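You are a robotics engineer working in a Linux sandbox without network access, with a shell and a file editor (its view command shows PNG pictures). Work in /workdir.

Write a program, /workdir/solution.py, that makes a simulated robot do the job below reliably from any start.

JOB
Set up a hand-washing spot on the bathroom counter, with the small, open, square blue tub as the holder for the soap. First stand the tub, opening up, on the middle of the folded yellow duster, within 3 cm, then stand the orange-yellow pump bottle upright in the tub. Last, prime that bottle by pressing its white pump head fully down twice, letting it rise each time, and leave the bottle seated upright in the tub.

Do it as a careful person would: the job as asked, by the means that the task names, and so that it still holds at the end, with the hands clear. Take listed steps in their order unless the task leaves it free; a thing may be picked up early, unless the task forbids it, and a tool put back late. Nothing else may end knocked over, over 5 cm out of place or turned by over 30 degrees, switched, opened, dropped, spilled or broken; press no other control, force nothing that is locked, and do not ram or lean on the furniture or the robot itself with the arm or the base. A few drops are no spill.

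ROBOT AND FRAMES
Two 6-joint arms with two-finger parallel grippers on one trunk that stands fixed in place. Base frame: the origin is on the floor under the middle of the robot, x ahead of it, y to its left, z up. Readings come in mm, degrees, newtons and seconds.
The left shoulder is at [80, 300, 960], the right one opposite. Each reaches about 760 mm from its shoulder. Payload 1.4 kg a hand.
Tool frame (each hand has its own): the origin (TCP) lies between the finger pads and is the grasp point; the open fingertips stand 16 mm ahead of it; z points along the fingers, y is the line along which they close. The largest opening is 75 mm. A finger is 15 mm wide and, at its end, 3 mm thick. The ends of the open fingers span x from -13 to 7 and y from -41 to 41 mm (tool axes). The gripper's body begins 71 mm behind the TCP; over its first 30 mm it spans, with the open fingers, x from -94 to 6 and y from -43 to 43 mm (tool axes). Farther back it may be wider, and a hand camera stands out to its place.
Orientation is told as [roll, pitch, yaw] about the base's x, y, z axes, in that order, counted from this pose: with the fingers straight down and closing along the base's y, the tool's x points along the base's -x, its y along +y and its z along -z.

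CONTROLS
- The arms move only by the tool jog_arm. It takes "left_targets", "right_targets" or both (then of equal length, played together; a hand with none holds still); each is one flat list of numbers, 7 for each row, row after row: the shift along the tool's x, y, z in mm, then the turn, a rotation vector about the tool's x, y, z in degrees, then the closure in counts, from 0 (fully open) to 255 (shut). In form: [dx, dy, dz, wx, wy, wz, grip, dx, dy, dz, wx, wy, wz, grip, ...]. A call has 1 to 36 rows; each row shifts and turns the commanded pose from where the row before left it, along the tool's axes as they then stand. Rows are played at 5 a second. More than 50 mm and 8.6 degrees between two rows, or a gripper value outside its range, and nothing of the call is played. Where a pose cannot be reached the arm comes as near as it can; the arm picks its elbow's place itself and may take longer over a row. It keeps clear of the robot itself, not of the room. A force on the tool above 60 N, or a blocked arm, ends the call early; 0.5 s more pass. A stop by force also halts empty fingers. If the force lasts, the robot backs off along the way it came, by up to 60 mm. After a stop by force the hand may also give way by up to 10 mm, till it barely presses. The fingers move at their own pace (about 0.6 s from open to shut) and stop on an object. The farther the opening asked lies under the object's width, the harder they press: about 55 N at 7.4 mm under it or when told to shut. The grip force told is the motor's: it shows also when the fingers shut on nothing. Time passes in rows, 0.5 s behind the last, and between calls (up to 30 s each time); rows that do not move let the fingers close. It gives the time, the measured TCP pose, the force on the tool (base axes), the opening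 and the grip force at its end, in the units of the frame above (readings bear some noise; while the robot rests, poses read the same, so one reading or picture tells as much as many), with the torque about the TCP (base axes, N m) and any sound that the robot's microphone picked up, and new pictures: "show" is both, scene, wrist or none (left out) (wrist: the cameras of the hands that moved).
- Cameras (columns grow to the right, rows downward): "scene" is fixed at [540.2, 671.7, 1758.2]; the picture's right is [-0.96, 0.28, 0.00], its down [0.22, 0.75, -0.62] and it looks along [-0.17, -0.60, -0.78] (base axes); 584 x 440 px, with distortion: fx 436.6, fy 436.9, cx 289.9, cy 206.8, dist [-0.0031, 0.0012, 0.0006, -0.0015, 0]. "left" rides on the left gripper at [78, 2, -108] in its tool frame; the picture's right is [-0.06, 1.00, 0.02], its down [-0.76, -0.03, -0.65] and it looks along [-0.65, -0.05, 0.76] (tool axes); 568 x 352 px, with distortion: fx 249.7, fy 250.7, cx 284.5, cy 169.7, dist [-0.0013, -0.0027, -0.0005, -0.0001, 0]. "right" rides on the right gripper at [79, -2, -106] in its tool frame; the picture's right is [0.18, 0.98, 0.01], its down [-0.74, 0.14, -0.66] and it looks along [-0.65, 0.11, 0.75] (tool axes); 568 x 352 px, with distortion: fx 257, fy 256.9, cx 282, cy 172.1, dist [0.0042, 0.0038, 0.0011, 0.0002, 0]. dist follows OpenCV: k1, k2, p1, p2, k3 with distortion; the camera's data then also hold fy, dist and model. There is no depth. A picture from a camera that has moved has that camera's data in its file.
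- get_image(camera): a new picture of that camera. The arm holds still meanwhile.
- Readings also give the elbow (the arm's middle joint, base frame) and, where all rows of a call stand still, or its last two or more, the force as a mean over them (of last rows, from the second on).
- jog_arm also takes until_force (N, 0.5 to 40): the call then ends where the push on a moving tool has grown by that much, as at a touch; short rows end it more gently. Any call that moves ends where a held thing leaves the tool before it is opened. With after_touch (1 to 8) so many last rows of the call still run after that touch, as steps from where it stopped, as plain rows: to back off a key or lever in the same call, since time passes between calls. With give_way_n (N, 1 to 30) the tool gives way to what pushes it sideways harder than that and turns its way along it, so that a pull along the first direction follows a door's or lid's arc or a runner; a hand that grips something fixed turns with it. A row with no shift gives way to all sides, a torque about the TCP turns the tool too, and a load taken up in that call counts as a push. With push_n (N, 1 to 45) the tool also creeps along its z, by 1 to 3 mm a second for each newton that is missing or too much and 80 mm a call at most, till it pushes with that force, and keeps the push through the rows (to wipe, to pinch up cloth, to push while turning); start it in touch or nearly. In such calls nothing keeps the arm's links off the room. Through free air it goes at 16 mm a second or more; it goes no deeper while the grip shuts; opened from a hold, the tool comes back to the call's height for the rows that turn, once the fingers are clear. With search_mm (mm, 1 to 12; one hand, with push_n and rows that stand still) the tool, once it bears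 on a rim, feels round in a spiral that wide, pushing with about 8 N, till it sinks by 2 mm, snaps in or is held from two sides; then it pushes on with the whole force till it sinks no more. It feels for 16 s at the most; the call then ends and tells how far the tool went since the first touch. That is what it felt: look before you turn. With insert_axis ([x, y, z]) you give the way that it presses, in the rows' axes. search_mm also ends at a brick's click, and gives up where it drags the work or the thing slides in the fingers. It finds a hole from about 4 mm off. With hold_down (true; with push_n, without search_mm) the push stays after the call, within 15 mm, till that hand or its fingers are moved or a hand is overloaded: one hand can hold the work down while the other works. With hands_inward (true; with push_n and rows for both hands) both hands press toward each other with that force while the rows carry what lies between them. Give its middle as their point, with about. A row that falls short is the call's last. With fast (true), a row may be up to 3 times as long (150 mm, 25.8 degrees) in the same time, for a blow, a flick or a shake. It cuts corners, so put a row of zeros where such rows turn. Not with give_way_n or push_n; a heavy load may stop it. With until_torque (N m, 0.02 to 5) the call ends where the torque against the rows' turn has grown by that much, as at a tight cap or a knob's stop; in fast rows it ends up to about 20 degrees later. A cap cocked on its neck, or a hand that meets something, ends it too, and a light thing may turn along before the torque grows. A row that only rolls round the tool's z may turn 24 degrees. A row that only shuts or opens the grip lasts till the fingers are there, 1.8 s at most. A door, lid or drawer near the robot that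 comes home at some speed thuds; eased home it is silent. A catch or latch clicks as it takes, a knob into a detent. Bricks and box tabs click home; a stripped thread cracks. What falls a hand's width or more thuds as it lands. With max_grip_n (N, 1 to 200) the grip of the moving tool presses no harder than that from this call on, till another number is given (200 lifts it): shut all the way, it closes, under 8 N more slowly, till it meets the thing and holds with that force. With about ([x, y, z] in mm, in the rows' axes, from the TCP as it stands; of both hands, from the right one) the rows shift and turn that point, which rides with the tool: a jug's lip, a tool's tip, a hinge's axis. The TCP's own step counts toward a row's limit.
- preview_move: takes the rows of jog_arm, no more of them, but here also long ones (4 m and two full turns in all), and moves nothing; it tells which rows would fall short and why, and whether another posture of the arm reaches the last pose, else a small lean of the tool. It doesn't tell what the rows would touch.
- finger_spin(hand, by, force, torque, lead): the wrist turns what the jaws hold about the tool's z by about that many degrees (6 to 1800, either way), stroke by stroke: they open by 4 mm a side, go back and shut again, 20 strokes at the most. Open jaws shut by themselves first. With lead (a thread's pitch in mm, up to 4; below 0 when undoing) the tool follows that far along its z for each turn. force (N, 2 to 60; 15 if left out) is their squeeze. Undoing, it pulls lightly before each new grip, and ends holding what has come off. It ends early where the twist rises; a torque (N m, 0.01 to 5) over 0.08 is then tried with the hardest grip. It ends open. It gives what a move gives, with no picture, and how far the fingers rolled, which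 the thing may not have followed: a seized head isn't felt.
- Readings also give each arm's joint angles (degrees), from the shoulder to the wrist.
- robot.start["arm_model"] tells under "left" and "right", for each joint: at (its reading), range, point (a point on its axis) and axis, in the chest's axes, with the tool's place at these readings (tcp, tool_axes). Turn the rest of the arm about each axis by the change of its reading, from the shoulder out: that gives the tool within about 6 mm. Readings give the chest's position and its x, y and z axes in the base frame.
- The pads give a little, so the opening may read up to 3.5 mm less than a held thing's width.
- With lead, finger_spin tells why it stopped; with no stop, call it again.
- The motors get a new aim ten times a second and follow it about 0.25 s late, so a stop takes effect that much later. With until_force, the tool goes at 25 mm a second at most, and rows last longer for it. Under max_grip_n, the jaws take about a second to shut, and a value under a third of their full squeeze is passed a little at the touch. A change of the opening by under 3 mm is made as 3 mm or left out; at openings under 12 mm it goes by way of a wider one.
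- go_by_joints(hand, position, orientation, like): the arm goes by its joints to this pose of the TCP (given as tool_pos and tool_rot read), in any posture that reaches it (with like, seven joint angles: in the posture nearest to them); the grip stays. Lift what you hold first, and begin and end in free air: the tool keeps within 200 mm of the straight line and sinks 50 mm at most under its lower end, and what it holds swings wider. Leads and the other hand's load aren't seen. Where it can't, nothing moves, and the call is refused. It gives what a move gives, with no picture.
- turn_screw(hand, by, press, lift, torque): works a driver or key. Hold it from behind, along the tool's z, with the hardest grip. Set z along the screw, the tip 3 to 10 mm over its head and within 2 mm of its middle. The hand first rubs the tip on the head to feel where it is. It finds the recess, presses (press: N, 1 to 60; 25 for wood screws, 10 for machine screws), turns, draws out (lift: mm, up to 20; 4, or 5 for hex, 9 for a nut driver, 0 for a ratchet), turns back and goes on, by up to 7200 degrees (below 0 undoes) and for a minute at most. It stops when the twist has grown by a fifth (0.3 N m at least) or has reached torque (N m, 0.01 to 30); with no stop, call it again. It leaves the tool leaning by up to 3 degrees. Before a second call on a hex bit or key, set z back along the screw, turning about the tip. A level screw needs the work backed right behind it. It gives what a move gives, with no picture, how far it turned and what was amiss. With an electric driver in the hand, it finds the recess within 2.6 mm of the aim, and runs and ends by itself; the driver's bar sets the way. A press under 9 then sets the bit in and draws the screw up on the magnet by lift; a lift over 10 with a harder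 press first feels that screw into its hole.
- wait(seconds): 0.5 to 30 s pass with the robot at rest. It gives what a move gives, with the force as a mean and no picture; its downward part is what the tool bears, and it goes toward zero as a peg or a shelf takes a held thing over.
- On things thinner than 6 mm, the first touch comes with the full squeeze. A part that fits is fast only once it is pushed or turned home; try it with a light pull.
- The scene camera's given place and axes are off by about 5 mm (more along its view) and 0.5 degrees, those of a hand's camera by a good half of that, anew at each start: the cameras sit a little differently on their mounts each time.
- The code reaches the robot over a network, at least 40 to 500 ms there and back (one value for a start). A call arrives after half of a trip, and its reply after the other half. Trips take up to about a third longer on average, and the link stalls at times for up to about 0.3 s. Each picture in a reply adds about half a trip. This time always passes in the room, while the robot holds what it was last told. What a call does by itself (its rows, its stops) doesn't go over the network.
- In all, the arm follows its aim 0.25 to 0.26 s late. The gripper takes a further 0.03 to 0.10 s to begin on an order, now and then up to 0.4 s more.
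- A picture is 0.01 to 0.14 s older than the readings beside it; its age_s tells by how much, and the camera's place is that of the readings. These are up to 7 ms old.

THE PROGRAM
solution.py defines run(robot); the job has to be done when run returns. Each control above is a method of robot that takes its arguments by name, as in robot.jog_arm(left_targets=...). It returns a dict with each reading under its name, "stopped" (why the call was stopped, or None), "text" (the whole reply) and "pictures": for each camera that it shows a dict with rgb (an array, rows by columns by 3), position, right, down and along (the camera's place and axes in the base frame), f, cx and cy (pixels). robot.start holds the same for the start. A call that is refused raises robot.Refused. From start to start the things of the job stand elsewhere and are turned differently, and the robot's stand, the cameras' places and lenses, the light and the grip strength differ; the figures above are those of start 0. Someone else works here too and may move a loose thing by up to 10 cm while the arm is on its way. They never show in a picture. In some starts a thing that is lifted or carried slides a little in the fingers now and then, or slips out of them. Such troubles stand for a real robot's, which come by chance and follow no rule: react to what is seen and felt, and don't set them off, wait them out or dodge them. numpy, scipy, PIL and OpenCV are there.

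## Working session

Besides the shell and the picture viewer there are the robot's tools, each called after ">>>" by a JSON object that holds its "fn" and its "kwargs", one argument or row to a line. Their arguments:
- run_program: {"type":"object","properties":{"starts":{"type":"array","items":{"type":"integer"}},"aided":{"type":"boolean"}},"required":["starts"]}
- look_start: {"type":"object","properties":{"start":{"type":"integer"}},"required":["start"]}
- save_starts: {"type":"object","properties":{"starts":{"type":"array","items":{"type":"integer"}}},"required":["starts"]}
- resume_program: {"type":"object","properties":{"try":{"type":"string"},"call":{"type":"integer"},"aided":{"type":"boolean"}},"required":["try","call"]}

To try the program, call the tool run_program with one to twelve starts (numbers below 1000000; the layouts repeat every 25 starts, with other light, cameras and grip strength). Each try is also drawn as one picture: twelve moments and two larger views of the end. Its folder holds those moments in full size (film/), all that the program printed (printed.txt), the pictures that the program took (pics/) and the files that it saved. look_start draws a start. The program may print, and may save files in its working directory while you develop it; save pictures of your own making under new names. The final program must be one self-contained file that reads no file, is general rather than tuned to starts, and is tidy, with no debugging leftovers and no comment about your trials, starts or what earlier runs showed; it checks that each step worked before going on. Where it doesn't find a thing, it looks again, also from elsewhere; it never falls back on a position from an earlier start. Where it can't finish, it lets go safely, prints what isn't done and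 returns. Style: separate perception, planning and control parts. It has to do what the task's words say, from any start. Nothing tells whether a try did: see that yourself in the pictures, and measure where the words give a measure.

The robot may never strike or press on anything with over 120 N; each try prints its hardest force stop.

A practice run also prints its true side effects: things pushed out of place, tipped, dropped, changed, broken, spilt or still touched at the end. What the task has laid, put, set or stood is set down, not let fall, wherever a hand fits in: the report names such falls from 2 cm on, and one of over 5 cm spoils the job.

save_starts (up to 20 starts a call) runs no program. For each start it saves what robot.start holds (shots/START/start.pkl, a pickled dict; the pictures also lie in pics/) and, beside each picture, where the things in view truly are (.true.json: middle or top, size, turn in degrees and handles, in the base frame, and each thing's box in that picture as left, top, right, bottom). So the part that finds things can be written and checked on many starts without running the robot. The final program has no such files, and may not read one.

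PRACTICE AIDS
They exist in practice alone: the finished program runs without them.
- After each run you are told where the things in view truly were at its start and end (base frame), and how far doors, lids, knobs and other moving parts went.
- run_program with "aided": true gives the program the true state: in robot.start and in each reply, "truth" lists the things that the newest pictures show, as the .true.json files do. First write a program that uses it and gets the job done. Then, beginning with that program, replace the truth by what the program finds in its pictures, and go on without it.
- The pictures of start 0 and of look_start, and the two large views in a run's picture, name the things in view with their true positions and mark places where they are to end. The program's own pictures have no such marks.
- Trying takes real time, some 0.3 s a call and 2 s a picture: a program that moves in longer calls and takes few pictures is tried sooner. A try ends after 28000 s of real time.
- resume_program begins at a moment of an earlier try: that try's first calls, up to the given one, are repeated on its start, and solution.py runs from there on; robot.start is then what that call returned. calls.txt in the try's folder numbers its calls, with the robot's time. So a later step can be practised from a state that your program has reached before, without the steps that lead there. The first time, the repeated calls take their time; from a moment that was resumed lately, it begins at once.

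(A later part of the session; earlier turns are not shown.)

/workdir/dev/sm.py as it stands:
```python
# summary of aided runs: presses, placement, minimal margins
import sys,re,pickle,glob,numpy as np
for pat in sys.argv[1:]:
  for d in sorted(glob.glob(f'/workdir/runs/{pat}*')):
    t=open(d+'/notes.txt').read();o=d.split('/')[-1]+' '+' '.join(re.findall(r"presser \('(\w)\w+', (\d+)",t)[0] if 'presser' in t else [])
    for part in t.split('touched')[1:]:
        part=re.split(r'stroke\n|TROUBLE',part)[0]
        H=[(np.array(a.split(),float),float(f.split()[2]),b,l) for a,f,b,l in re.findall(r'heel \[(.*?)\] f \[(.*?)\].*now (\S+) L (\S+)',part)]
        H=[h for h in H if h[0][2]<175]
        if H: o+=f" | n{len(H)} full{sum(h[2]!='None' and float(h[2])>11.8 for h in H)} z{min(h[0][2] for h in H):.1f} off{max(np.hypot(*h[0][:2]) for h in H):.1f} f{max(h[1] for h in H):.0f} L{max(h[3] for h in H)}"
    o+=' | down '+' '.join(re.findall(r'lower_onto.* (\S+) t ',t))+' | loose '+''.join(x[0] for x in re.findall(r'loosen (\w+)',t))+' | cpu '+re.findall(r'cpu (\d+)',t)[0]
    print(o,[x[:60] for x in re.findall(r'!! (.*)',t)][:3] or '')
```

```bash
cd /workdir/dev && ls && python sm.py 016 && cat t17.py
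```

```text
base.py
build.sh
cal.py
cm.py
col.py
dbg.py
e.py
e1.py
e10.py
e2.py
e3.py
e4.py
e5.py
e6.py
e7.py
e8.py
e9.py
ed.py
errs.pkl
g1.py
kp.py
mkx.py
mont.py
noz.pkl
ov.py
p0_head.py
p1_perception.py
p2_planning.py
p3_control.py
rp.py
sm.py
st.py
t1.py
t10.py
t11.py
t12.py
t13.py
t14.py
t15.py
t16.py
t17.py
t18.py
t19.py
t2.py
t3.py
t4.py
t5.py
t6.py
t7.py
t8.py
t9.py
tail.py
x1.py
x_tail.py
016_start10 l 39 | n5 full3 z159.5 off1.8 f23 L2 | n5 full2 z159.9 off1.9 f22 L1 | down 1.7 -1.2 2.6 | loose bl | cpu 10 
016_start28 l 30 | n9 full2 z158.0 off1.5 f36 L1 | n9 full2 z158.8 off2.3 f37 L1 | down 2.7 1.3 -2.4 | loose lttlllll | cpu 8 
016_start29 l 30 | n9 full2 z158.6 off2.0 f39 L2 | n10 full3 z158.4 off3.1 f40 L1 | down 1.9 -4.9 | loose ttrrrrtllllll | cpu 6 
016_start30 l 30 | n8 full3 z159.0 off4.9 f36 L2 | n8 full2 z159.2 off2.7 f37 L1 | down 1.1 1.6 -3.9 | loose lltlr | cpu 8 
016_start31 l 30 | n9 full2 z158.1 off0.9 f36 L1 | n9 full2 z158.1 off2.8 f39 L1 | down 1.3 -3.8 -4.4 | loose trttttttt | cpu 10 
016_start35 l 36 | n5 full3 z158.0 off5.0 f22 L1 | n5 full3 z158.6 off3.1 f22 L1 | down -0.6 2.7 -1.0 -1.8 | loose ltlbbrbbtr | cpu 21 ['stopped stopped in row 8 (left hand): the held thing left th', 'left hand out of reach, approached as far as the arm can row']
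016_start36 l 42 | n6 full3 z158.9 off2.7 f24 L1 | n6 full3 z159.7 off3.2 f26 L1 | down -0.9 2.8 -3.2 | loose lr | cpu 7 
016_start61 l 42 | n10 full0 z160.7 off2.6 f35 L2 | n10 full0 z160.4 off3.5 f33 L2 | down 0.1 1.7 -4.1 | loose brbl | cpu 7 
from rp import *
for run in sys.argv[1:]:
    s,L,EV=pickle.load(open(f'/workdir/runs/{run}/log.pkl','rb'));K=Kinematics(s,'left');aim=tool_reading(s,'left');o=[];now=0
    for i,(n,k,r) in enumerate(L):
        if 'left_targets' in k:
            for row in np.reshape(k['left_targets'],(-1,7)): aim=aim@Pose().stepped(row[:6])
            last=r
        T={x['name']:x for x in r.get('truth') or []}
        if n=='get_image' and T.get('hand wash pump bottle pump',{}).get('now',0)>0.5:
            r=last;j=np.array(r['left_joint angles'])[K.JOINTS];c=K.inverse(aim,j);told=tool_reading(r,'left')
            o.append(f"{T['hand wash pump bottle pump']['now']}/{r['left_wrist_force'][2]:.0f}N/{length(told.step_to(aim)[3:]):.0f}d");jl,cl=j,c
    print(run,' '.join(o));print('   ',jl,cl-jl,K.hardest_press(jl,HEEL['left']))
```

```bash
cd /workdir/dev && cat p0_head.py p2_planning.py
```

```text
"""Set up a hand-washing spot: tub on the duster, pump bottle in the tub, pump primed twice.

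Lengths are in mm, angles in degrees and forces in N, all in the robot's base frame.
"""
import contextlib
import itertools

import cv2
import numpy as np
from scipy.spatial import cKDTree
from scipy.spatial.transform import Rotation

SIDES = ("left", "right")
UP = np.array([0.0, 0.0, 1.0])
FINGERS_DOWN = np.diag([-1.0, 1.0, -1.0])


class Trouble(Exception):
    """A step did not work."""


def other(side):
    return "right" if side == "left" else "left"


# ======================================================================================
# Geometry
# ======================================================================================

def turn(vector):
    """Rotation matrix of a rotation vector."""
    return cv2.Rodrigues(np.radians(np.asarray(vector, float)))[0]


def turn_vector(matrix):
    return Rotation.from_matrix(matrix).as_rotvec(degrees=True)


def heading(angle):
    """Level unit vector at this angle from the x axis."""
    return np.array([np.cos(np.radians(angle)), np.sin(np.radians(angle)), 0.0])


def bearing(vector):
    return float(np.degrees(np.arctan2(vector[1], vector[0])))


def level(vector):
    return np.array([vector[0], vector[1], 0.0])


def length(vector):
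    return float(np.linalg.norm(vector))


def wrap(angle, period=360.0):
    return (angle + period / 2) % period - period / 2


def ramp(value, low, high):
    return np.clip((value - low) / (high - low), 0, 1)


class Pose:
    """A place and an orientation; `a @ b` chains poses, `pose(points)` maps points."""

    def __init__(self, pos=(0, 0, 0), rot=np.eye(3)):
        self.pos, self.rot = np.array(pos, float), np.array(rot, float)

    def __matmul__(self, other):
        return Pose(self(other.pos), self.rot @ other.rot)

    def __call__(self, points):
        return np.asarray(points, float) @ self.rot.T + self.pos

    def inverse(self):
        return Pose(-self.rot.T @ self.pos, self.rot.T)

    def shifted(self, shift):
        return Pose(self.pos + shift, self.rot)

    def stepped(self, step):
        """Shifted by step[:3] and turned about its own place by step[3:6], in base axes."""
        return Pose(self.pos + step[:3], turn(step[3:6]) @ self.rot)

    def step_to(self, other):
        return np.r_[other.pos - self.pos, turn_vector(other.rot @ self.rot.T)]

    def lean(self):
        """Angle between the pose's z axis and the vertical."""
        return float(np.degrees(np.arccos(np.clip(self.rot[2, 2], -1, 1))))

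    def leaning(self):
        """The least rotation that takes the vertical to the pose's z axis."""
        return turn(self.lean() * heading(bearing(self.rot[:, 2]) + 90))


def attitude(azimuth, tilt):
    """Tool orientation with the fingers raised from straight down by tilt, toward azimuth."""
    return turn([0, 0, azimuth]) @ turn([0, -tilt, 0]) @ FINGERS_DOWN


def tool_reading(reply, side):
    angles = Rotation.from_euler("xyz", reply[side + "_tool_rot"], degrees=True)
    return Pose(reply[side + "_tool_pos"], angles.as_matrix() @ FINGERS_DOWN)


def carry_over(origin, point):
    """Matrix that tells how a small step of a body about origin moves its pose at point."""
    matrix = np.eye(6)
    matrix[:3, 3:] = np.radians(np.cross(np.eye(3), point - origin).T)
    return matrix


# ======================================================================================
# Planning
# ======================================================================================

WIDE_OPEN, WALL_OPENING = 75.0, 34.0
WALL_GRIP_HEIGHT, BOTTLE_GRIP_HEIGHT = 37.0, 86.0
WEIGHTS = {"tub": 0.5, "bottle": 3.0}
# The heel of each hand: the straight front edge of a finger's base plate, between the open
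# fingers. It is close to the soft wrist, which suits it for pressing the pump, and the pump's
# nozzle has room beside it whichever way it points.
HEEL = {"left": np.array([4.0, 4.0, -61.5]), "right": np.array([4.0, -4.0, -61.5])}
PRESS_FORCES = range(8, 49, 4)


class Kinematics:
    """One arm's joint model, as told at the start."""

    JOINTS = [0, 1, 3, 4, 5, 6]
    LEAST_ELBOW_BEND = 33.0
    MOST_WIND_UP = 31.5  # an arm whose tool is turned farther from its command counts as blocked
    STIFFNESS = np.array([80, 80, 80, 10, 10, 10]) * 1000 * np.radians(1) ** 2  # N mm per square degree

    def __init__(self, start, side):
        model = start["arm_model"][side]
        chest = Pose(start["chest position"], np.array(start["chest axes"]).T)
        self.home = np.array(model["at"])[self.JOINTS]
        self.low, self.high = (np.array(model["range"])[self.JOINTS] + [4, -4]).T
        self.low[2] = self.LEAST_ELBOW_BEND
        self.points = chest(np.array(model["point"])[self.JOINTS])
        axes = np.array(model["axis"])[self.JOINTS] @ chest.rot.T
        self.axes = axes / np.linalg.norm(axes, axis=1, keepdims=True)
        self.tool = chest @ Pose(model["tcp"], Rotation.from_matrix(np.array(model["tool_axes"]).T).as_matrix())

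    def forward(self, joints):
        """The tool's pose, and how it steps per degree of each joint."""
        link, points, axes = Pose(), [], []
        for point, axis, angle in zip(self.points, self.axes, joints - self.home):
            points.append(link(point))
            axes.append(link.rot @ axis)
            rotation = turn(axis * angle)
            link = link @ Pose(point - rotation @ point, rotation)
        tool = link @ self.tool
        return tool, np.c_[np.radians(np.cross(axes, tool.pos - np.array(points))), axes].T

    def inverse(self, target, guess=None):
        """Joint angles that reach the target, or None."""
        joints = self.home if guess is None else guess
        scale = np.array([1, 1, 1, 4, 4, 4.0])
        for _ in range(16):
            tool, jacobian = self.forward(joints)
            miss, jacobian = scale * tool.step_to(target), scale[:, None] * jacobian
            if length(miss) < 0.5:
                return joints
            change = np.linalg.solve(jacobian.T @ jacobian + 0.02 * np.eye(6), jacobian.T @ miss)
            joints = np.clip(joints + change * min(1, 25 / np.abs(change).max()), self.low, self.high)
        return None

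    def wound_up(self, joints, force, point):
        """The joint command with which the arm, held at these angles, pushes with force at a tool point."""
        tool, jacobian = self.forward(joints)
        return joints + force @ (carry_over(tool.pos, tool(point)) @ jacobian)[:3] / self.STIFFNESS

    def pressing(self, pose, force, point):
        """The command with which the tool at pose presses down at one of its points, with the force
        or as hard as it can. It rolls forward over that point as far as it must to spare the wrist."""
        best, axis = (0, pose), heading(self.azimuth(pose.pos) + 90)
        for roll in range(15):
            rotation = turn(roll * axis) @ pose.rot
            joints = self.inverse(Pose(pose(point) - rotation @ point, rotation))
            if joints is None or best[0] == force:
                break
            per_newton = self.wound_up(joints, -UP, point) - joints
            most = min(force, self.MOST_WIND_UP / abs(per_newton[1:4].sum()))
            best = most, self.forward(joints + most * per_newton)[0]
        return best[1]

    def azimuth(self, point):
        return bearing(point - self.points[0])


def hand_spheres(opening):
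    """The hand as spheres (x, y, z, radius) in the tool frame: fingers, body, wrist and camera."""
    finger = [(3, 1, 13, 3), (-4, 1, 12, 3), (2, 2, 2, 4), (-7, 2, 0, 4), (1, 4, -12, 5), (-11, 4, -16, 5),
              (0, 7, -28, 7), (-20, 6, -34, 6), (-2, 10, -46, 9), (-30, 8, -50, 8),
              (-3, 11, -64, 10), (-30, 11, -66, 10), (-55, 10, -66, 10), (-80, 10, -70, 10)]
    spheres = [(x, sign * (opening / 2 + y), z, r) for x, y, z, r in finger for sign in (-1, 1)]
    spheres += [(x, y, -86, 15) for x in (-9, -32, -56, -79) for y in (-32, 0, 32)]
    spheres += [(-44, 0, z, 36) for z in (-120, -150, -180)] + [(-60, 0, -215, 50)]
    spheres += [(x, 0, -130, 8) for x in (10, 35, 60)] + [(90, 0, -119, 19)]
    return np.array(spheres, float)


def box_distance(points, half, height):
    beyond = np.abs(points - height / 2 * UP) - [half, half, height / 2]
    return np.linalg.norm(np.maximum(beyond, 0), axis=1) + np.minimum(beyond.max(1), 0)


def cylinder_distance(points, radius, bottom, top):
    beyond = np.c_[np.hypot(points[:, 0], points[:, 1]) - radius,
                   np.maximum(bottom - points[:, 2], points[:, 2] - top)]
    return np.linalg.norm(np.maximum(beyond, 0), axis=1) + np.minimum(beyond.max(1), 0)


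def thing_distance(thing, points):
    """Distance of points from a thing; the pump's nozzle counts as pointing every way."""
    local = thing.nominal(np.zeros(9), points)
    if thing.name == "duster":
        return box_distance(local, DUSTER_HALF, DUSTER_HEIGHT)
    if thing.name == "tub":
        hollow = box_distance(local - TUB_FLOOR * UP, TUB_HALF - TUB_WALL, 500)
        return np.maximum(box_distance(local, TUB_HALF, TUB_HEIGHT), -hollow)
    return np.minimum.reduce([cylinder_distance(local, BOTTLE_RADIUS, 0, BOTTLE_SHOULDER - 4),
                              cylinder_distance(local, COLLAR_RADIUS, 0, PUMP_TOP),
                              cylinder_distance(local, NOZZLE_REACH, PUMP_TOP - 12, PUMP_TOP)])


def between(start, end, shift=20.0, angle=6.0):
    """Evenly spaced poses on the straight way from start (left out) to end."""
    step = start.step_to(end)
    count = max(1, int(np.ceil(max(length(step[:3]) / shift, length(step[3:]) / angle))))
    return [start.stepped(step * (i + 1) / count) for i in range(count)]


class Grasp:
    """A way to take a thing: the tub by the middle of a wall, the bottle round its body.
    The hand's poses follow the thing's newest estimate."""

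    def __init__(self, thing, side, azimuth, tilt, wall=0):
        self.thing, self.side, self.azimuth, self.tilt, self.wall = thing, side, azimuth, tilt, wall
        self.opening = WALL_OPENING if wall else WIDE_OPEN

    def pose(self):
        thing, azimuth, spot = self.thing, self.azimuth, BOTTLE_GRIP_HEIGHT * UP
        if self.wall:
            yaw = bearing(thing.pose.rot[:, 0])
            azimuth += wrap(yaw - azimuth, 90)
            spot = (TUB_HALF - TUB_WALL / 2) * heading(azimuth - yaw + 90 * self.wall) + WALL_GRIP_HEIGHT * UP
        return Pose(thing.body(points=spot), thing.pose.leaning() @ attitude(azimuth, self.tilt))

    def approach(self, pose):
        """A look-out pose, a pose just clear of the thing, and pose itself."""
        offsets = ((-70, 0, 75), (-12, 0, 48)) if self.wall else ((-115, 0, 25), (-62, 0, 8))
        return [pose @ Pose(offset @ attitude(0, self.tilt)) for offset in offsets] + [pose]


class Planner:
    """Chooses grasps, places and routes that the arms reach and that keep clear of things."""

    def __init__(self, start, world):
        self.world = world
        self.arms = {side: Kinematics(start, side) for side in SIDES}

    def joints(self, side, pose, guess=None):
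        return self.arms[side].inverse(pose @ self.world.error[side].inverse(), guess)

    def reaches(self, side, poses):
        joints = None
        for pose in poses:
            joints = self.joints(side, pose, joints)
            if joints is None:
                return False
        return True

    def nearest_side(self, point):
        return min(SIDES, key=lambda side: length(point - self.arms[side].points[0]))

    def drawn_in(self, point, reach, most):
        """The point, moved by no more than most toward the nearest shoulder if it lies beyond reach."""
        way = level(point - self.arms[self.nearest_side(point)].points[0])
        return point - np.clip(length(way) - reach, 0, most) * way / length(way)

    def distance(self, points, ignore=()):
        """Distance of points from the things and the clutter."""
        world = self.world
        gaps = [thing_distance(thing, points) for thing in world.things if thing.found and thing not in ignore]
        return np.minimum.reduce(gaps + [world.clutter.distance(points, world.counter)])

    def clearance(self, side, poses, opening, ignore=()):
        """Least gap that the hand and its load keep at each of these poses."""
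        world, spheres = self.world, hand_spheres(opening)
        for thing in world.things:
            if thing.holder == side:
                outer = thing.points[:: max(1, len(thing.points) // 70)]
                load = thing.in_hand(np.r_[outer, outer * [1, 1, 0.5]])
                spheres, ignore = np.r_[spheres, np.c_[load, np.full(len(load), 3)]], (*ignore, thing)
        points = np.concatenate([pose(spheres[:, :3]) for pose in poses])
        other_hand = world.tool(other(side))([-30, 0, -90])
        shoulder = self.arms[side].points[1]
        gaps = np.minimum.reduce([self.distance(points, ignore), points[:, 2] - world.counter + 6,
                                  np.linalg.norm(points - other_hand, axis=1) - 125,
                                  (points - shoulder)[:, [0, 2]].max(1) - 60])
        return (gaps.reshape(len(poses), -1) - spheres[:, 3]).min(1)

    def park_pose(self, side):
        """Drawn back to the side, out of the scene camera's way, looking over the counter."""
        sign = 1 if side == "left" else -1
        shoulder = self.arms[side].points[1]
        return Pose(shoulder + [165, sign * 100, 75], attitude(-sign * 22, 35))

    def search_poses(self, side):
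        """Other places before the counter from which a hand's camera overlooks it."""
        sign = 1 if side == "left" else -1
        shoulder = self.arms[side].points[1]
        return [Pose(shoulder + [ahead, sign * out, up], attitude(sign * azimuth, tilt))
                for ahead, out, up, azimuth, tilt in ((210, 0, 130, 15, 25), (220, -140, 110, -45, 30))]

    def route(self, side, goal, opening, anyway=False):
        """Via poses, ending with goal, of a short and low way that keeps clear of everything;
        with anyway, as clear as can be."""
        start = self.world.tool(side)
        loaded = any(thing.holder == side for thing in self.world.things)
        middle = start.stepped(start.step_to(goal) / 2)
        options = [(0, [goal])]
        for back, up in itertools.product((0, 30, 60, 90, 120, 160), (0, 30, 70, 120, 180)):
            shift, price = np.array([-back, 0, up]), back + (2 if loaded else 0.8) * up
            first, second, third = (pose.shifted(shift) for pose in (start, middle, goal))
            options += [(price + 1, [second, goal]), (1.3 * price + 2, [first, goal]),
                        (1.3 * price + 2, [third, goal]), (1.5 * price + 3, [first, third, goal])]
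        at_ends = self.clearance(side, [start, goal], opening)
        best, least = None, np.inf
        for price, vias in sorted(options, key=lambda option: option[0]):
            if price >= least:
                break
            poses = [pose for a, b in zip([start] + vias, vias) for pose in between(a, b)]
            places = np.array([pose.pos for pose in poses])
            wanted = np.minimum.reduce([gap - 2 + 0.2 * np.linalg.norm(places - end.pos, axis=1)
                                        for gap, end in zip(at_ends, (start, goal))])
            gaps = self.clearance(side, poses, opening)
            price += 40 * max(0, (np.minimum(wanted, 24) - gaps).max())
            clear = anyway or (gaps > np.minimum(wanted - 6, 3)).all()
            if price < least and clear and self.reaches(side, poses):
                best, least = vias, price
        if best is None:
            raise Trouble(f"no clear way for the {side} hand")
        return best

    def grasps(self, thing, side):
        """Feasible grasps of the thing where it stands, as (price, grasp), cheapest first."""
        radial = self.arms[side].azimuth(thing.pose.pos)
        if thing is self.world.tub:
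            along = wrap(bearing(thing.pose.rot[:, 0]) - radial, 90)
            swings = [swing for swing in (along - 90, along, along + 90) if abs(swing) < 65]
            options = [Grasp(thing, side, radial + swing, tilt, wall)
                       for swing in swings for tilt in (25, 35, 43, 50) for wall in (-1, 1)]
        else:
            options = [Grasp(thing, side, radial + swing, 69) for swing in range(-60, 61, 10)]
        priced = []
        for grasp in options:
            poses = grasp.approach(grasp.pose())
            gap = self.clearance(side, poses, grasp.opening, ignore=(thing,)).min()
            if gap > 2 and self.reaches(side, poses + [poses[-1].shifted(self.reserve(thing, radial))]):
                price = 0.3 * abs(grasp.azimuth - radial) + 0.5 * grasp.tilt + 4 * max(0, 25 - gap)
                priced.append((price, grasp))
        return sorted(priced, key=lambda option: option[0])

    def reserve(self, thing, azimuth):
        """A shift up and outward that the arm must still manage at a grasp or a release."""
        return 12 * heading(azimuth) + (40 if thing is self.world.tub else 80) * UP

    def release_pose(self, in_hand, spot, azimuth):
        """Tool pose, facing azimuth, that stands a thing held like this upright on the spot."""
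        hand = in_hand.inverse()
        return Pose(spot, turn([0, 0, azimuth + 90 - bearing(hand.rot[:, 1])])) @ hand

    def release(self, grasp, spot):
        """The cheapest azimuth at which the hand can leave the thing on the spot, as (price, azimuth)."""
        thing, side = grasp.thing, grasp.side
        in_hand = thing.in_hand if thing.holder else grasp.pose().inverse() @ thing.pose
        radial = self.arms[side].azimuth(spot)
        options = []
        for swing in range(-50, 51, 10):
            poses = grasp.approach(self.release_pose(in_hand, spot, radial + swing))
            gap = self.clearance(side, poses, grasp.opening, ignore=(thing,)).min()
            if gap > 2:
                options.append((0.3 * abs(swing) + 4 * max(0, 20 - gap), radial + swing, poses))
        for price, azimuth, poses in sorted(options, key=lambda option: option[0]):
            if self.reaches(side, [poses[-1].shifted(self.reserve(thing, radial))] + poses):
                return price, azimuth
        return np.inf, None

    def direct_transfer(self, thing, spot, grasps):
        best = (np.inf, None, None)
        for price, grasp in grasps:
            if price < best[0]:
                more, azimuth = self.release(grasp, spot)
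                best = min(best, (price + more, grasp, azimuth), key=lambda option: option[0])
        return best

    def transfer(self, thing, spot):
        """The next leg of bringing the thing to the spot, as (grasp, relay, azimuth). The relay is
        None for the spot itself, else a free place from which the other hand can take over."""
        grasps = {side: self.grasps(thing, side) for side in SIDES}
        least, grasp, azimuth = self.direct_transfer(thing, spot, grasps["left"] + grasps["right"])
        best = (grasp, None, azimuth)
        taker = self.nearest_side(spot)
        workable = 0
        for price, place in self.relay_places(thing, spot, taker):
            if price + 40 >= least or workable == 4:
                break
            first, grasp, azimuth = self.direct_transfer(thing, place, grasps[other(taker)])
            if grasp is None:
                continue
            stood, in_hand = thing.pose, grasp.pose().inverse() @ thing.pose
            thing.pose = self.release_pose(in_hand, place, azimuth) @ in_hand
            second = self.direct_transfer(thing, spot, self.grasps(thing, taker))[0]
            thing.pose = stood
            workable += second < np.inf
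            if price + first + second < least:
                least, best = price + first + second, (grasp, place, azimuth)
        if best[0] is None:
            raise Trouble(f"no hand can bring the {thing.name} there")
        return best

    def relay_places(self, thing, spot, taker):
        """Free places as (price, place): on the duster, or on the counter, which is sure to
        extend between the thing and the spot and behind that line."""
        world = self.world
        way = level(spot - thing.pose.pos)
        places = [(0.05 * along + 0.3 * abs(behind), (thing,),
                   level(thing.pose.pos) + way * along / length(way) + [behind, 0, world.counter])
                  for along in np.arange(20, length(way), 20) for behind in (-15, 0, 20, 40, 70)]
        if thing is world.tub:
            places += [(25, (thing, world.duster), world.duster.pose([x, y, DUSTER_HEIGHT]))
                       for x, y in itertools.product((-45, 0, 45), repeat=2)]
        rim = np.hypot(thing.points[:, 0], thing.points[:, 1]).max()
        shoulder = self.arms[taker].points[0]
        farthest = min(670, length(level(thing.pose.pos - shoulder)) - 15)
        priced = []
        for price, ignore, place in places:
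            gap = self.distance(place + np.outer((5, 30, 55), UP), ignore).min() - rim
            reach = length(level(place - shoulder))
            if gap > 0 and reach < farthest:
                priced.append((30 + price + 2 * max(0, 35 - gap) + 0.5 * max(0, reach - 580), place))
        return sorted(priced, key=lambda option: option[0])[:30]

    def refuge(self, grasp, origin):
        """A free place near origin, and an azimuth, to put the grasped thing aside. The counter is
        sure to extend from there toward the robot's middle and away from the robot."""
        thing = grasp.thing
        rim = np.hypot(thing.points[:, 0], thing.points[:, 1]).max()
        inward = -np.copysign(1, origin[1]) * np.arange(-60, 241, 30)
        shifts = sorted(itertools.product((0, 30, 60), inward, (0,)), key=length)
        for place in level(origin) + self.world.counter * UP + shifts:
            if self.distance(place + np.outer((5, 30, 55), UP), (thing,)).min() > rim:
                azimuth = self.release(grasp, place)[1]
                if azimuth is not None:
                    return place, azimuth
        raise Trouble(f"there is no room to set the {thing.name} down")

    def press_pose(self, side, tilt):
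        """Tool pose with the heel of the hand on the middle of the pump head."""
        head = self.world.bottle.body(points=PUMP_TOP * UP)
        rotation = attitude(self.arms[side].azimuth(head), tilt)
        return Pose(head - rotation @ HEEL[side], rotation)

    def press_approach(self, side, tilt):
        """A look-out pose, a pose that scoops the fingertips over the nozzle, and one over the head."""
        pose, scoop = self.press_pose(side, tilt), self.press_pose(side, 72)
        back = -heading(self.arms[side].azimuth(pose.pos))
        return [pose.shifted(105 * back + 45 * UP), scoop.shifted(55 * back + 48 * UP),
                pose.shifted((5 + 13 / np.tan(np.radians(tilt))) * UP)]

    def presser(self):
        """The side and the least tilt with which a hand reaches the pump; steep hands press hardest."""
        first = self.nearest_side(self.world.bottle.pose.pos)
        for tilt, side in itertools.product(range(30, 66, 3), (first, other(first))):
            if self.reaches(side, self.press_approach(side, tilt) + [self.press_pose(side, tilt)]):
                return side, tilt
        raise Trouble("no hand reaches the pump")
```

```bash
cd /workdir/dev && head -c 29000 p3_control.py
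```

```text
# ======================================================================================
# Control
# ======================================================================================

class Arm:
    """Moves one hand to true poses. The joints are soft, so the commanded pose (aim) is kept
    apart from the pose that is read."""

    MOST_ROWS = 36

    def __init__(self, robot, side, world, planner):
        self.robot, self.side, self.world, self.planner = robot, side, world, planner
        self.model = planner.arms[side]
        self.reply = robot.start
        self.aim = tool_reading(robot.start, side)
        self.opening = WIDE_OPEN
        self.load = 0.0

    @property
    def pose(self):
        return self.world.tool(self.side)

    @property
    def told(self):
        return self.world.told[self.side]

    def reading(self, name):
        return np.array(self.reply[f"{self.side}_{name}"])

    def play(self, aims, **options):
        """Command these poses, one per row."""
        closure = round(255 * (1 - self.opening / WIDE_OPEN))
        for first in range(0, len(aims), self.MOST_ROWS):
            rows, last = [], self.aim
            for aim in aims[first:first + self.MOST_ROWS]:
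                rows += [*Pose().step_to(last.inverse() @ aim).tolist(), closure]
                last = aim
            try:
                self.reply = self.robot.jog_arm(**{self.side + "_targets": rows}, **options)
            except self.robot.Refused as refusal:
                raise Trouble(f"a move was refused: {refusal}") from refusal
            self.aim = last
            self.world.follow(self.reply)
            if self.reply["stopped"] or "out of reach" in self.reply["text"]:
                self.aim = self.told
            if self.reply["stopped"]:
                raise Trouble(self.reply["stopped"].split(";")[0])

    def pushing(self, told, force, point=(0, 0, 0)):
        """The aim at which the arm, standing at the pose told, exerts force at a tool point."""
        joints = self.model.inverse(told) if force.any() else None
        return told if joints is None else self.model.forward(self.model.wound_up(joints, force, point))[0]

    def aim_for(self, pose):
        return self.pushing(pose @ self.world.error[self.side].inverse(), self.load * UP)

    def move(self, vias, speed=130.0):
        """Go straight from via to via, easing in and out; speed is in mm/s."""
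        corners = [self.aim] + [self.aim_for(pose) for pose in vias]
        fine = [pose for a, b in zip(corners, corners[1:]) for pose in between(a, b, speed / 20, 1.5)]
        aims, at = [], -1
        while at < len(fine) - 1:
            at += min(4, len(aims) + 1, (len(fine) - at) // 2)
            aims.append(fine[at])
        self.play(aims)

    def travel(self, goal, speed=130.0, anyway=False):
        opening = max(self.opening, self.world.opening[self.side])
        self.move(self.planner.route(self.side, goal, opening, anyway), speed)

    def nudge(self, step, speed=40.0):
        self.play(between(self.aim, self.aim.stepped(step), speed / 5))

    def settle(self, goal, tolerance=2.0):
        """Work off the lag that friction and load leave; the height may be off by twice the tolerance."""
        for _ in range(5):
            miss = self.pose.step_to(goal)
            if length(miss[:3] * [1, 1, 0.5]) < tolerance and length(miss[3:]) < tolerance:
                return
            if length(self.aim.pos + miss[:3] - self.aim_for(goal).pos) > 40:
                raise Trouble(f"the {self.side} hand is held back")
            self.nudge(miss)

    def grip(self, opening, **options):
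        self.opening = opening
        self.play([self.aim] * 2, **options)
        return float(self.reading("width"))

    def relax(self):
        """Aim at where the hand is, so that it neither bears nor pushes anything."""
        self.load = 0.0
        self.play(between(self.aim, self.told.shifted(-2 * UP), 8, 3))

    def lower_to(self, goal):
        """Sink straight to the goal's height in small steps."""
        for _ in range(8):
            miss = goal.pos - self.pose.pos
            if miss[2] > -1.5:
                return
            self.nudge(np.r_[np.clip(level(miss), -2, 2) - 4 * UP, 0, 0, 0])

    def lower_onto(self, goal):
        """Sink toward goal in small steps until something bears the hand or its load;
        tells how far above the goal that is."""
        self.nudge(self.pose.step_to(goal.shifted(9 * UP)))
        stalls = 0
        for _ in range(12):
            before = self.pose.pos[2]
            drift = np.clip(level(goal.pos - self.pose.pos), -2, 2) * (stalls == 0)
            self.nudge(np.r_[drift - 4 * UP, 0, 0, 0])
            stalls = stalls + 1 if before - self.pose.pos[2] < 1.8 else 0
            if stalls >= (2 if self.pose.pos[2] < goal.pos[2] + 7 else 5):
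                break
        return self.pose.pos[2] - goal.pos[2]


class Job:
    """The steps of the job. Each round looks at the counter and does the first step not yet done."""

    ROUNDS = 14

    def __init__(self, robot):
        self.robot = robot
        self.world = World(robot.start)
        self.planner = Planner(robot.start, self.world)
        self.arms = {side: Arm(robot, side, self.world, self.planner) for side in SIDES}
        self.grasp = self.origin = None
        self.strokes = 0

    # ---- looking

    def look(self, *sides):
        """Update the world from the scene camera and these hands' cameras."""
        pictures = {}
        for camera in ("scene", *sides):
            pictures.update(self.robot.get_image(camera=camera)["pictures"])
        self.world.observe(pictures)

    def park(self, side):
        arm, goal = self.arms[side], self.planner.park_pose(side)
        if length(arm.pose.pos - goal.pos) > 30:
            arm.opening = WIDE_OPEN
            arm.travel(goal, 170, anyway=True)

    def survey(self):
        """Draw both hands clear and find all the things, from other places too if need be."""
        for side in SIDES:
            self.park(side)
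        self.look(*SIDES)
        missing = [thing for thing in self.world.things if not thing.seen_by]
        if len(missing) < len(self.world.things):
            self.world.map_clutter()
        for side in SIDES:
            for pose in self.planner.search_poses(side):
                if missing:
                    self.arms[side].travel(pose, 170, anyway=True)
                    self.look(side)
                    missing = [thing for thing in missing if not thing.seen_by]
            self.park(side)
        if missing:
            raise Trouble(f"the {missing[0].name} is not to be seen")

    def tub_spot(self):
        """The duster's middle, or a little short of it where the arm would be too stretched to pump."""
        return self.planner.drawn_in(self.world.duster.pose(DUSTER_HEIGHT * UP), 495, 11)

    def bottle_spot(self):
        """A little short of the tub's middle, since a soft hand sets things down forward."""
        if not self.tub_in_place():
            raise Trouble("the tub is no longer on the middle of the duster")
        return self.planner.drawn_in(self.world.tub.pose(TUB_FLOOR * UP), 0, 4)

    def tub_in_place(self, tolerance=28):
        tub, middle = self.world.tub.pose, self.world.duster.pose(DUSTER_HEIGHT * UP)
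        return tub.lean() < 10 and length(level(tub.pos - middle)) < tolerance

    def bottle_in_tub(self, lean=10):
        bottle, floor = self.world.bottle.pose, self.world.tub.pose(TUB_FLOOR * UP)
        return bottle.lean() < lean and length(bottle.pos - floor) < 38

    # ---- carrying

    def check_hold(self, grasp):
        low, high = (0.8, 9) if grasp.wall else (40, 68)
        if not low < self.world.opening[grasp.side] < high:
            raise Trouble(f"the {grasp.thing.name} is not in the hand")

    def pick(self, grasp):
        thing, arm = grasp.thing, self.arms[grasp.side]
        self.grasp = grasp
        for stage, leeway in enumerate((25, 12, 8)):
            self.origin = thing.pose.pos
            goal = grasp.approach(grasp.pose())[stage]
            if stage == 0:
                arm.opening = WIDE_OPEN
                arm.travel(goal, 170)
            else:
                if arm.opening != grasp.opening:
                    arm.grip(grasp.opening)
                arm.move([goal], 80)
                arm.settle(goal, 3)
            self.look(arm.side)
            if not thing.seen_by or length(level(thing.pose.pos - self.origin)) > leeway:
                raise Trouble(f"the {thing.name} is not where it was")
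        arm.settle(grasp.pose())
        arm.grip(0)
        self.check_hold(grasp)
        lift = 75 if self.bottle_in_tub(60) else 35
        self.world.hold(thing, arm.side)
        arm.load = WEIGHTS[thing.name]
        arm.move([arm.pose, arm.pose.shifted(lift * UP)], 80)
        self.look(arm.side)
        self.check_hold(grasp)

    def put(self, grasp, spot, azimuth, headroom):
        """Stand the held thing on the place that spot() tells."""
        thing, arm = grasp.thing, self.arms[grasp.side]

        def goal():
            return self.planner.release_pose(thing.in_hand, spot(), azimuth)

        for _ in range(5):
            if length(level(thing.pose.pos - spot())) > 25:
                arm.travel(goal().shifted((headroom + 8) * UP))
            else:
                arm.settle(goal().shifted(headroom * UP))
            self.look(*SIDES)
            self.check_hold(grasp)
            if length(level(thing.pose.pos - spot())) < 4 and thing.pose.lean() < 3:
                break
        if length(level(thing.pose.pos - spot())) > 10:
            raise Trouble(f"the {thing.name} does not come over its place")
        if arm.lower_onto(goal()) > 16:
            raise Trouble(f"the {thing.name} is caught above its place")
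        self.leave(grasp, spot()[2] - self.world.counter)

    def leave(self, grasp, height):
        """Let go of a thing that stands this high above the counter, and draw the hand back."""
        arm = self.arms[grasp.side]
        arm.relax()
        self.world.rest(grasp.thing, height, 3)
        arm.grip(grasp.opening)
        arm.move(grasp.approach(arm.pose)[1::-1], 80)
        self.grasp = None
        self.look(arm.side)

    def put_at(self, grasp, place, azimuth):
        height = place[2] - self.world.counter
        self.put(grasp, lambda: level(place) + (self.world.counter + height) * UP, azimuth, 20)

    def bring(self, thing, spot, headroom):
        """Carry the thing to the spot, or to where the other hand can take it on."""
        grasp, relay, azimuth = self.planner.transfer(thing, spot())
        self.strokes = 0
        self.pick(grasp)
        if relay is None:
            self.put(grasp, spot, azimuth, headroom)
        else:
            self.put_at(grasp, relay, azimuth)

    def empty_tub(self):
        """Stand the bottle on the counter, so that the tub can be moved."""
        bottle = self.world.bottle
        options = [option for side in SIDES for option in self.planner.grasps(bottle, side)]
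        if not options:
            raise Trouble("no hand reaches the bottle in the tub")
        _, grasp = min(options, key=lambda option: option[0])
        place, azimuth = self.planner.refuge(grasp, bottle.pose.pos)
        self.pick(grasp)
        self.put_at(grasp, place, azimuth)

    def recover(self):
        """After a failed carry, set down what is still held, open the hand and draw it back."""
        grasp = self.grasp
        if grasp is None:
            return
        thing, arm = grasp.thing, self.arms[grasp.side]
        if thing.holder:
            arm.grip(0)
            try:
                self.check_hold(grasp)
            except Trouble:
                arm.load = 0.0
                self.world.rest(thing, 0, 40)
        if thing.holder:
            arm.move([arm.pose.shifted(15 * UP)], 60)
            self.look(*SIDES)
            self.put_at(grasp, *self.planner.refuge(grasp, self.origin))
            return
        if arm.opening == 0:
            arm.grip(grasp.opening)
        self.grasp = None
        if self.planner.clearance(arm.side, [arm.pose], arm.opening).min() < 25:
            arm.move(grasp.approach(arm.pose)[1::-1], 80)

    # ---- priming

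    def heel_on_bottle(self, side):
        """How far the heel of the hand is beside and above the risen pump head, by the hand's camera."""
        world = self.world
        for _ in range(3):
            world.strain(side)
            world.observe(self.robot.get_image(camera=side)["pictures"], world.bottle)
            if world.bottle.seen_by:
                break
        x, y, z = world.bottle.nominal(np.zeros(9), world.tool(side)(HEEL[side]))
        return np.hypot(x, y), z - PUMP_TOP

    def touch_pump(self, side, tilt):
        """Rest the heel of the hand on the middle of the pump head."""
        arm, bottle = self.arms[side], self.world.bottle
        for attempt in range(12):
            beside, above = self.heel_on_bottle(side)
            goal = self.planner.press_pose(side, tilt)
            if beside > 25 or (attempt and not bottle.seen_by):
                raise Trouble("the bottle is not under the hand")
            if bottle.seen_by and above < 4 and beside < 3 + attempt / 3:
                return
            if bottle.seen_by and above < 22 and beside < 2 + attempt / 4:
                arm.lower_to(goal)
            else:
                arm.settle(goal.shifted(13 * UP) if beside < 5 else self.planner.press_approach(side, tilt)[-1])
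        raise Trouble("the hand does not come onto the pump head")

    def stroke(self, side, tilt):
        """Press the pump ever harder until it is seen to give no further, then let it rise."""
        world, arm, heel = self.world, self.arms[side], HEEL[side]
        self.touch_pump(side, tilt)
        touch, unbent, depths = arm.told, world.error[side], [0, 0]
        full = False
        try:
            for force in PRESS_FORCES:
                sunk = touch.shifted((arm.told(heel) - touch(heel)) * UP)
                arm.play(between(arm.aim, arm.model.pressing(sunk, force, heel), 8, 3))
                beside, above = self.heel_on_bottle(side)
                if beside > 11:
                    break
                if world.bottle.seen_by:
                    depths.append(-above)
                at_rest = depths[-1] > PUMP_STROKE - 4 and depths[-1] - depths[-3] < 1.5
                full = at_rest or max(depths) > PUMP_STROKE - 1
                if at_rest:
                    break
        finally:
            self.strokes += full
            world.error[side] = unbent
            arm.play(between(arm.aim, touch, 12, 3))
            arm.settle(self.planner.press_pose(side, tilt).shifted(15 * UP))
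        if not full:
            raise Trouble("the pump did not go fully down")
        if self.heel_on_bottle(side)[1] < 4:
            raise Trouble("the hand did not come off the pump")

    def prime(self):
        side, tilt = self.planner.presser()
        arm, bottle = self.arms[side], self.world.bottle
        stood = bottle.pose.pos
        arm.opening = WIDE_OPEN
        arm.travel(self.planner.press_approach(side, tilt)[0])
        self.look(*SIDES)
        if not bottle.seen_by or length(bottle.pose.pos - stood) > 15:
            raise Trouble("the bottle is not where it was")
        self.heel_on_bottle(side)
        try:
            arm.move(self.planner.press_approach(side, tilt), 80)
            while self.strokes < 2:
                self.stroke(side, tilt)
        finally:
            arm.move(self.planner.press_approach(side, tilt)[::-1], 80)

    # ---- the whole job

    def steps_left(self):
        """The steps that are not done, as far as the newest pictures tell."""
        found = all(thing.found and not thing.holder for thing in self.world.things)
        bottle = found and self.bottle_in_tub()
        done = {"stand the tub on the duster": found and self.tub_in_place(27 if bottle else 21),
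                "stand the bottle in the tub": bottle,
                "press the pump twice": self.strokes >= 2}
        return list(itertools.dropwhile(done.get, done))

    def place_tub(self):
        if self.bottle_in_tub(60):
            self.empty_tub()
        else:
            self.bring(self.world.tub, self.tub_spot, 20)

    def place_bottle(self):
        self.bring(self.world.bottle, self.bottle_spot, TUB_HEIGHT + 11)

    def let_go(self):
        """Lower what is still held onto whatever is below it, and open the hand."""
        for thing in self.world.things:
            if thing.holder:
                arm = self.arms[thing.holder]
                arm.lower_onto(arm.pose.shifted((self.world.counter + DUSTER_HEIGHT - thing.pose.pos[2]) * UP))
                self.leave(self.grasp, thing.pose.pos[2] - self.world.counter)

    def give_up(self):
        for action in (self.recover, self.let_go, self.survey):
            with contextlib.suppress(Trouble):
                action()
        print("Not done:", "; ".join(self.steps_left()) or "a last check of the result")

    def do(self):
        self.world.observe({"scene": self.robot.start["pictures"]["scene"]})
        for side, arm in self.arms.items():
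            with contextlib.suppress(Trouble):
                arm.move([arm.pose.shifted(100 * UP), self.planner.park_pose(side)])
        steps = (self.place_tub, self.place_bottle, self.prime)
        for _ in range(self.ROUNDS):
            try:
                self.recover()
                self.survey()
                if not self.steps_left():
                    print("Done.")
                    return
                steps[-len(self.steps_left())]()
            except Trouble as trouble:
                print(f"Trying again: {trouble}")
        self.give_up()


def run(robot):
    Job(robot).do()
```

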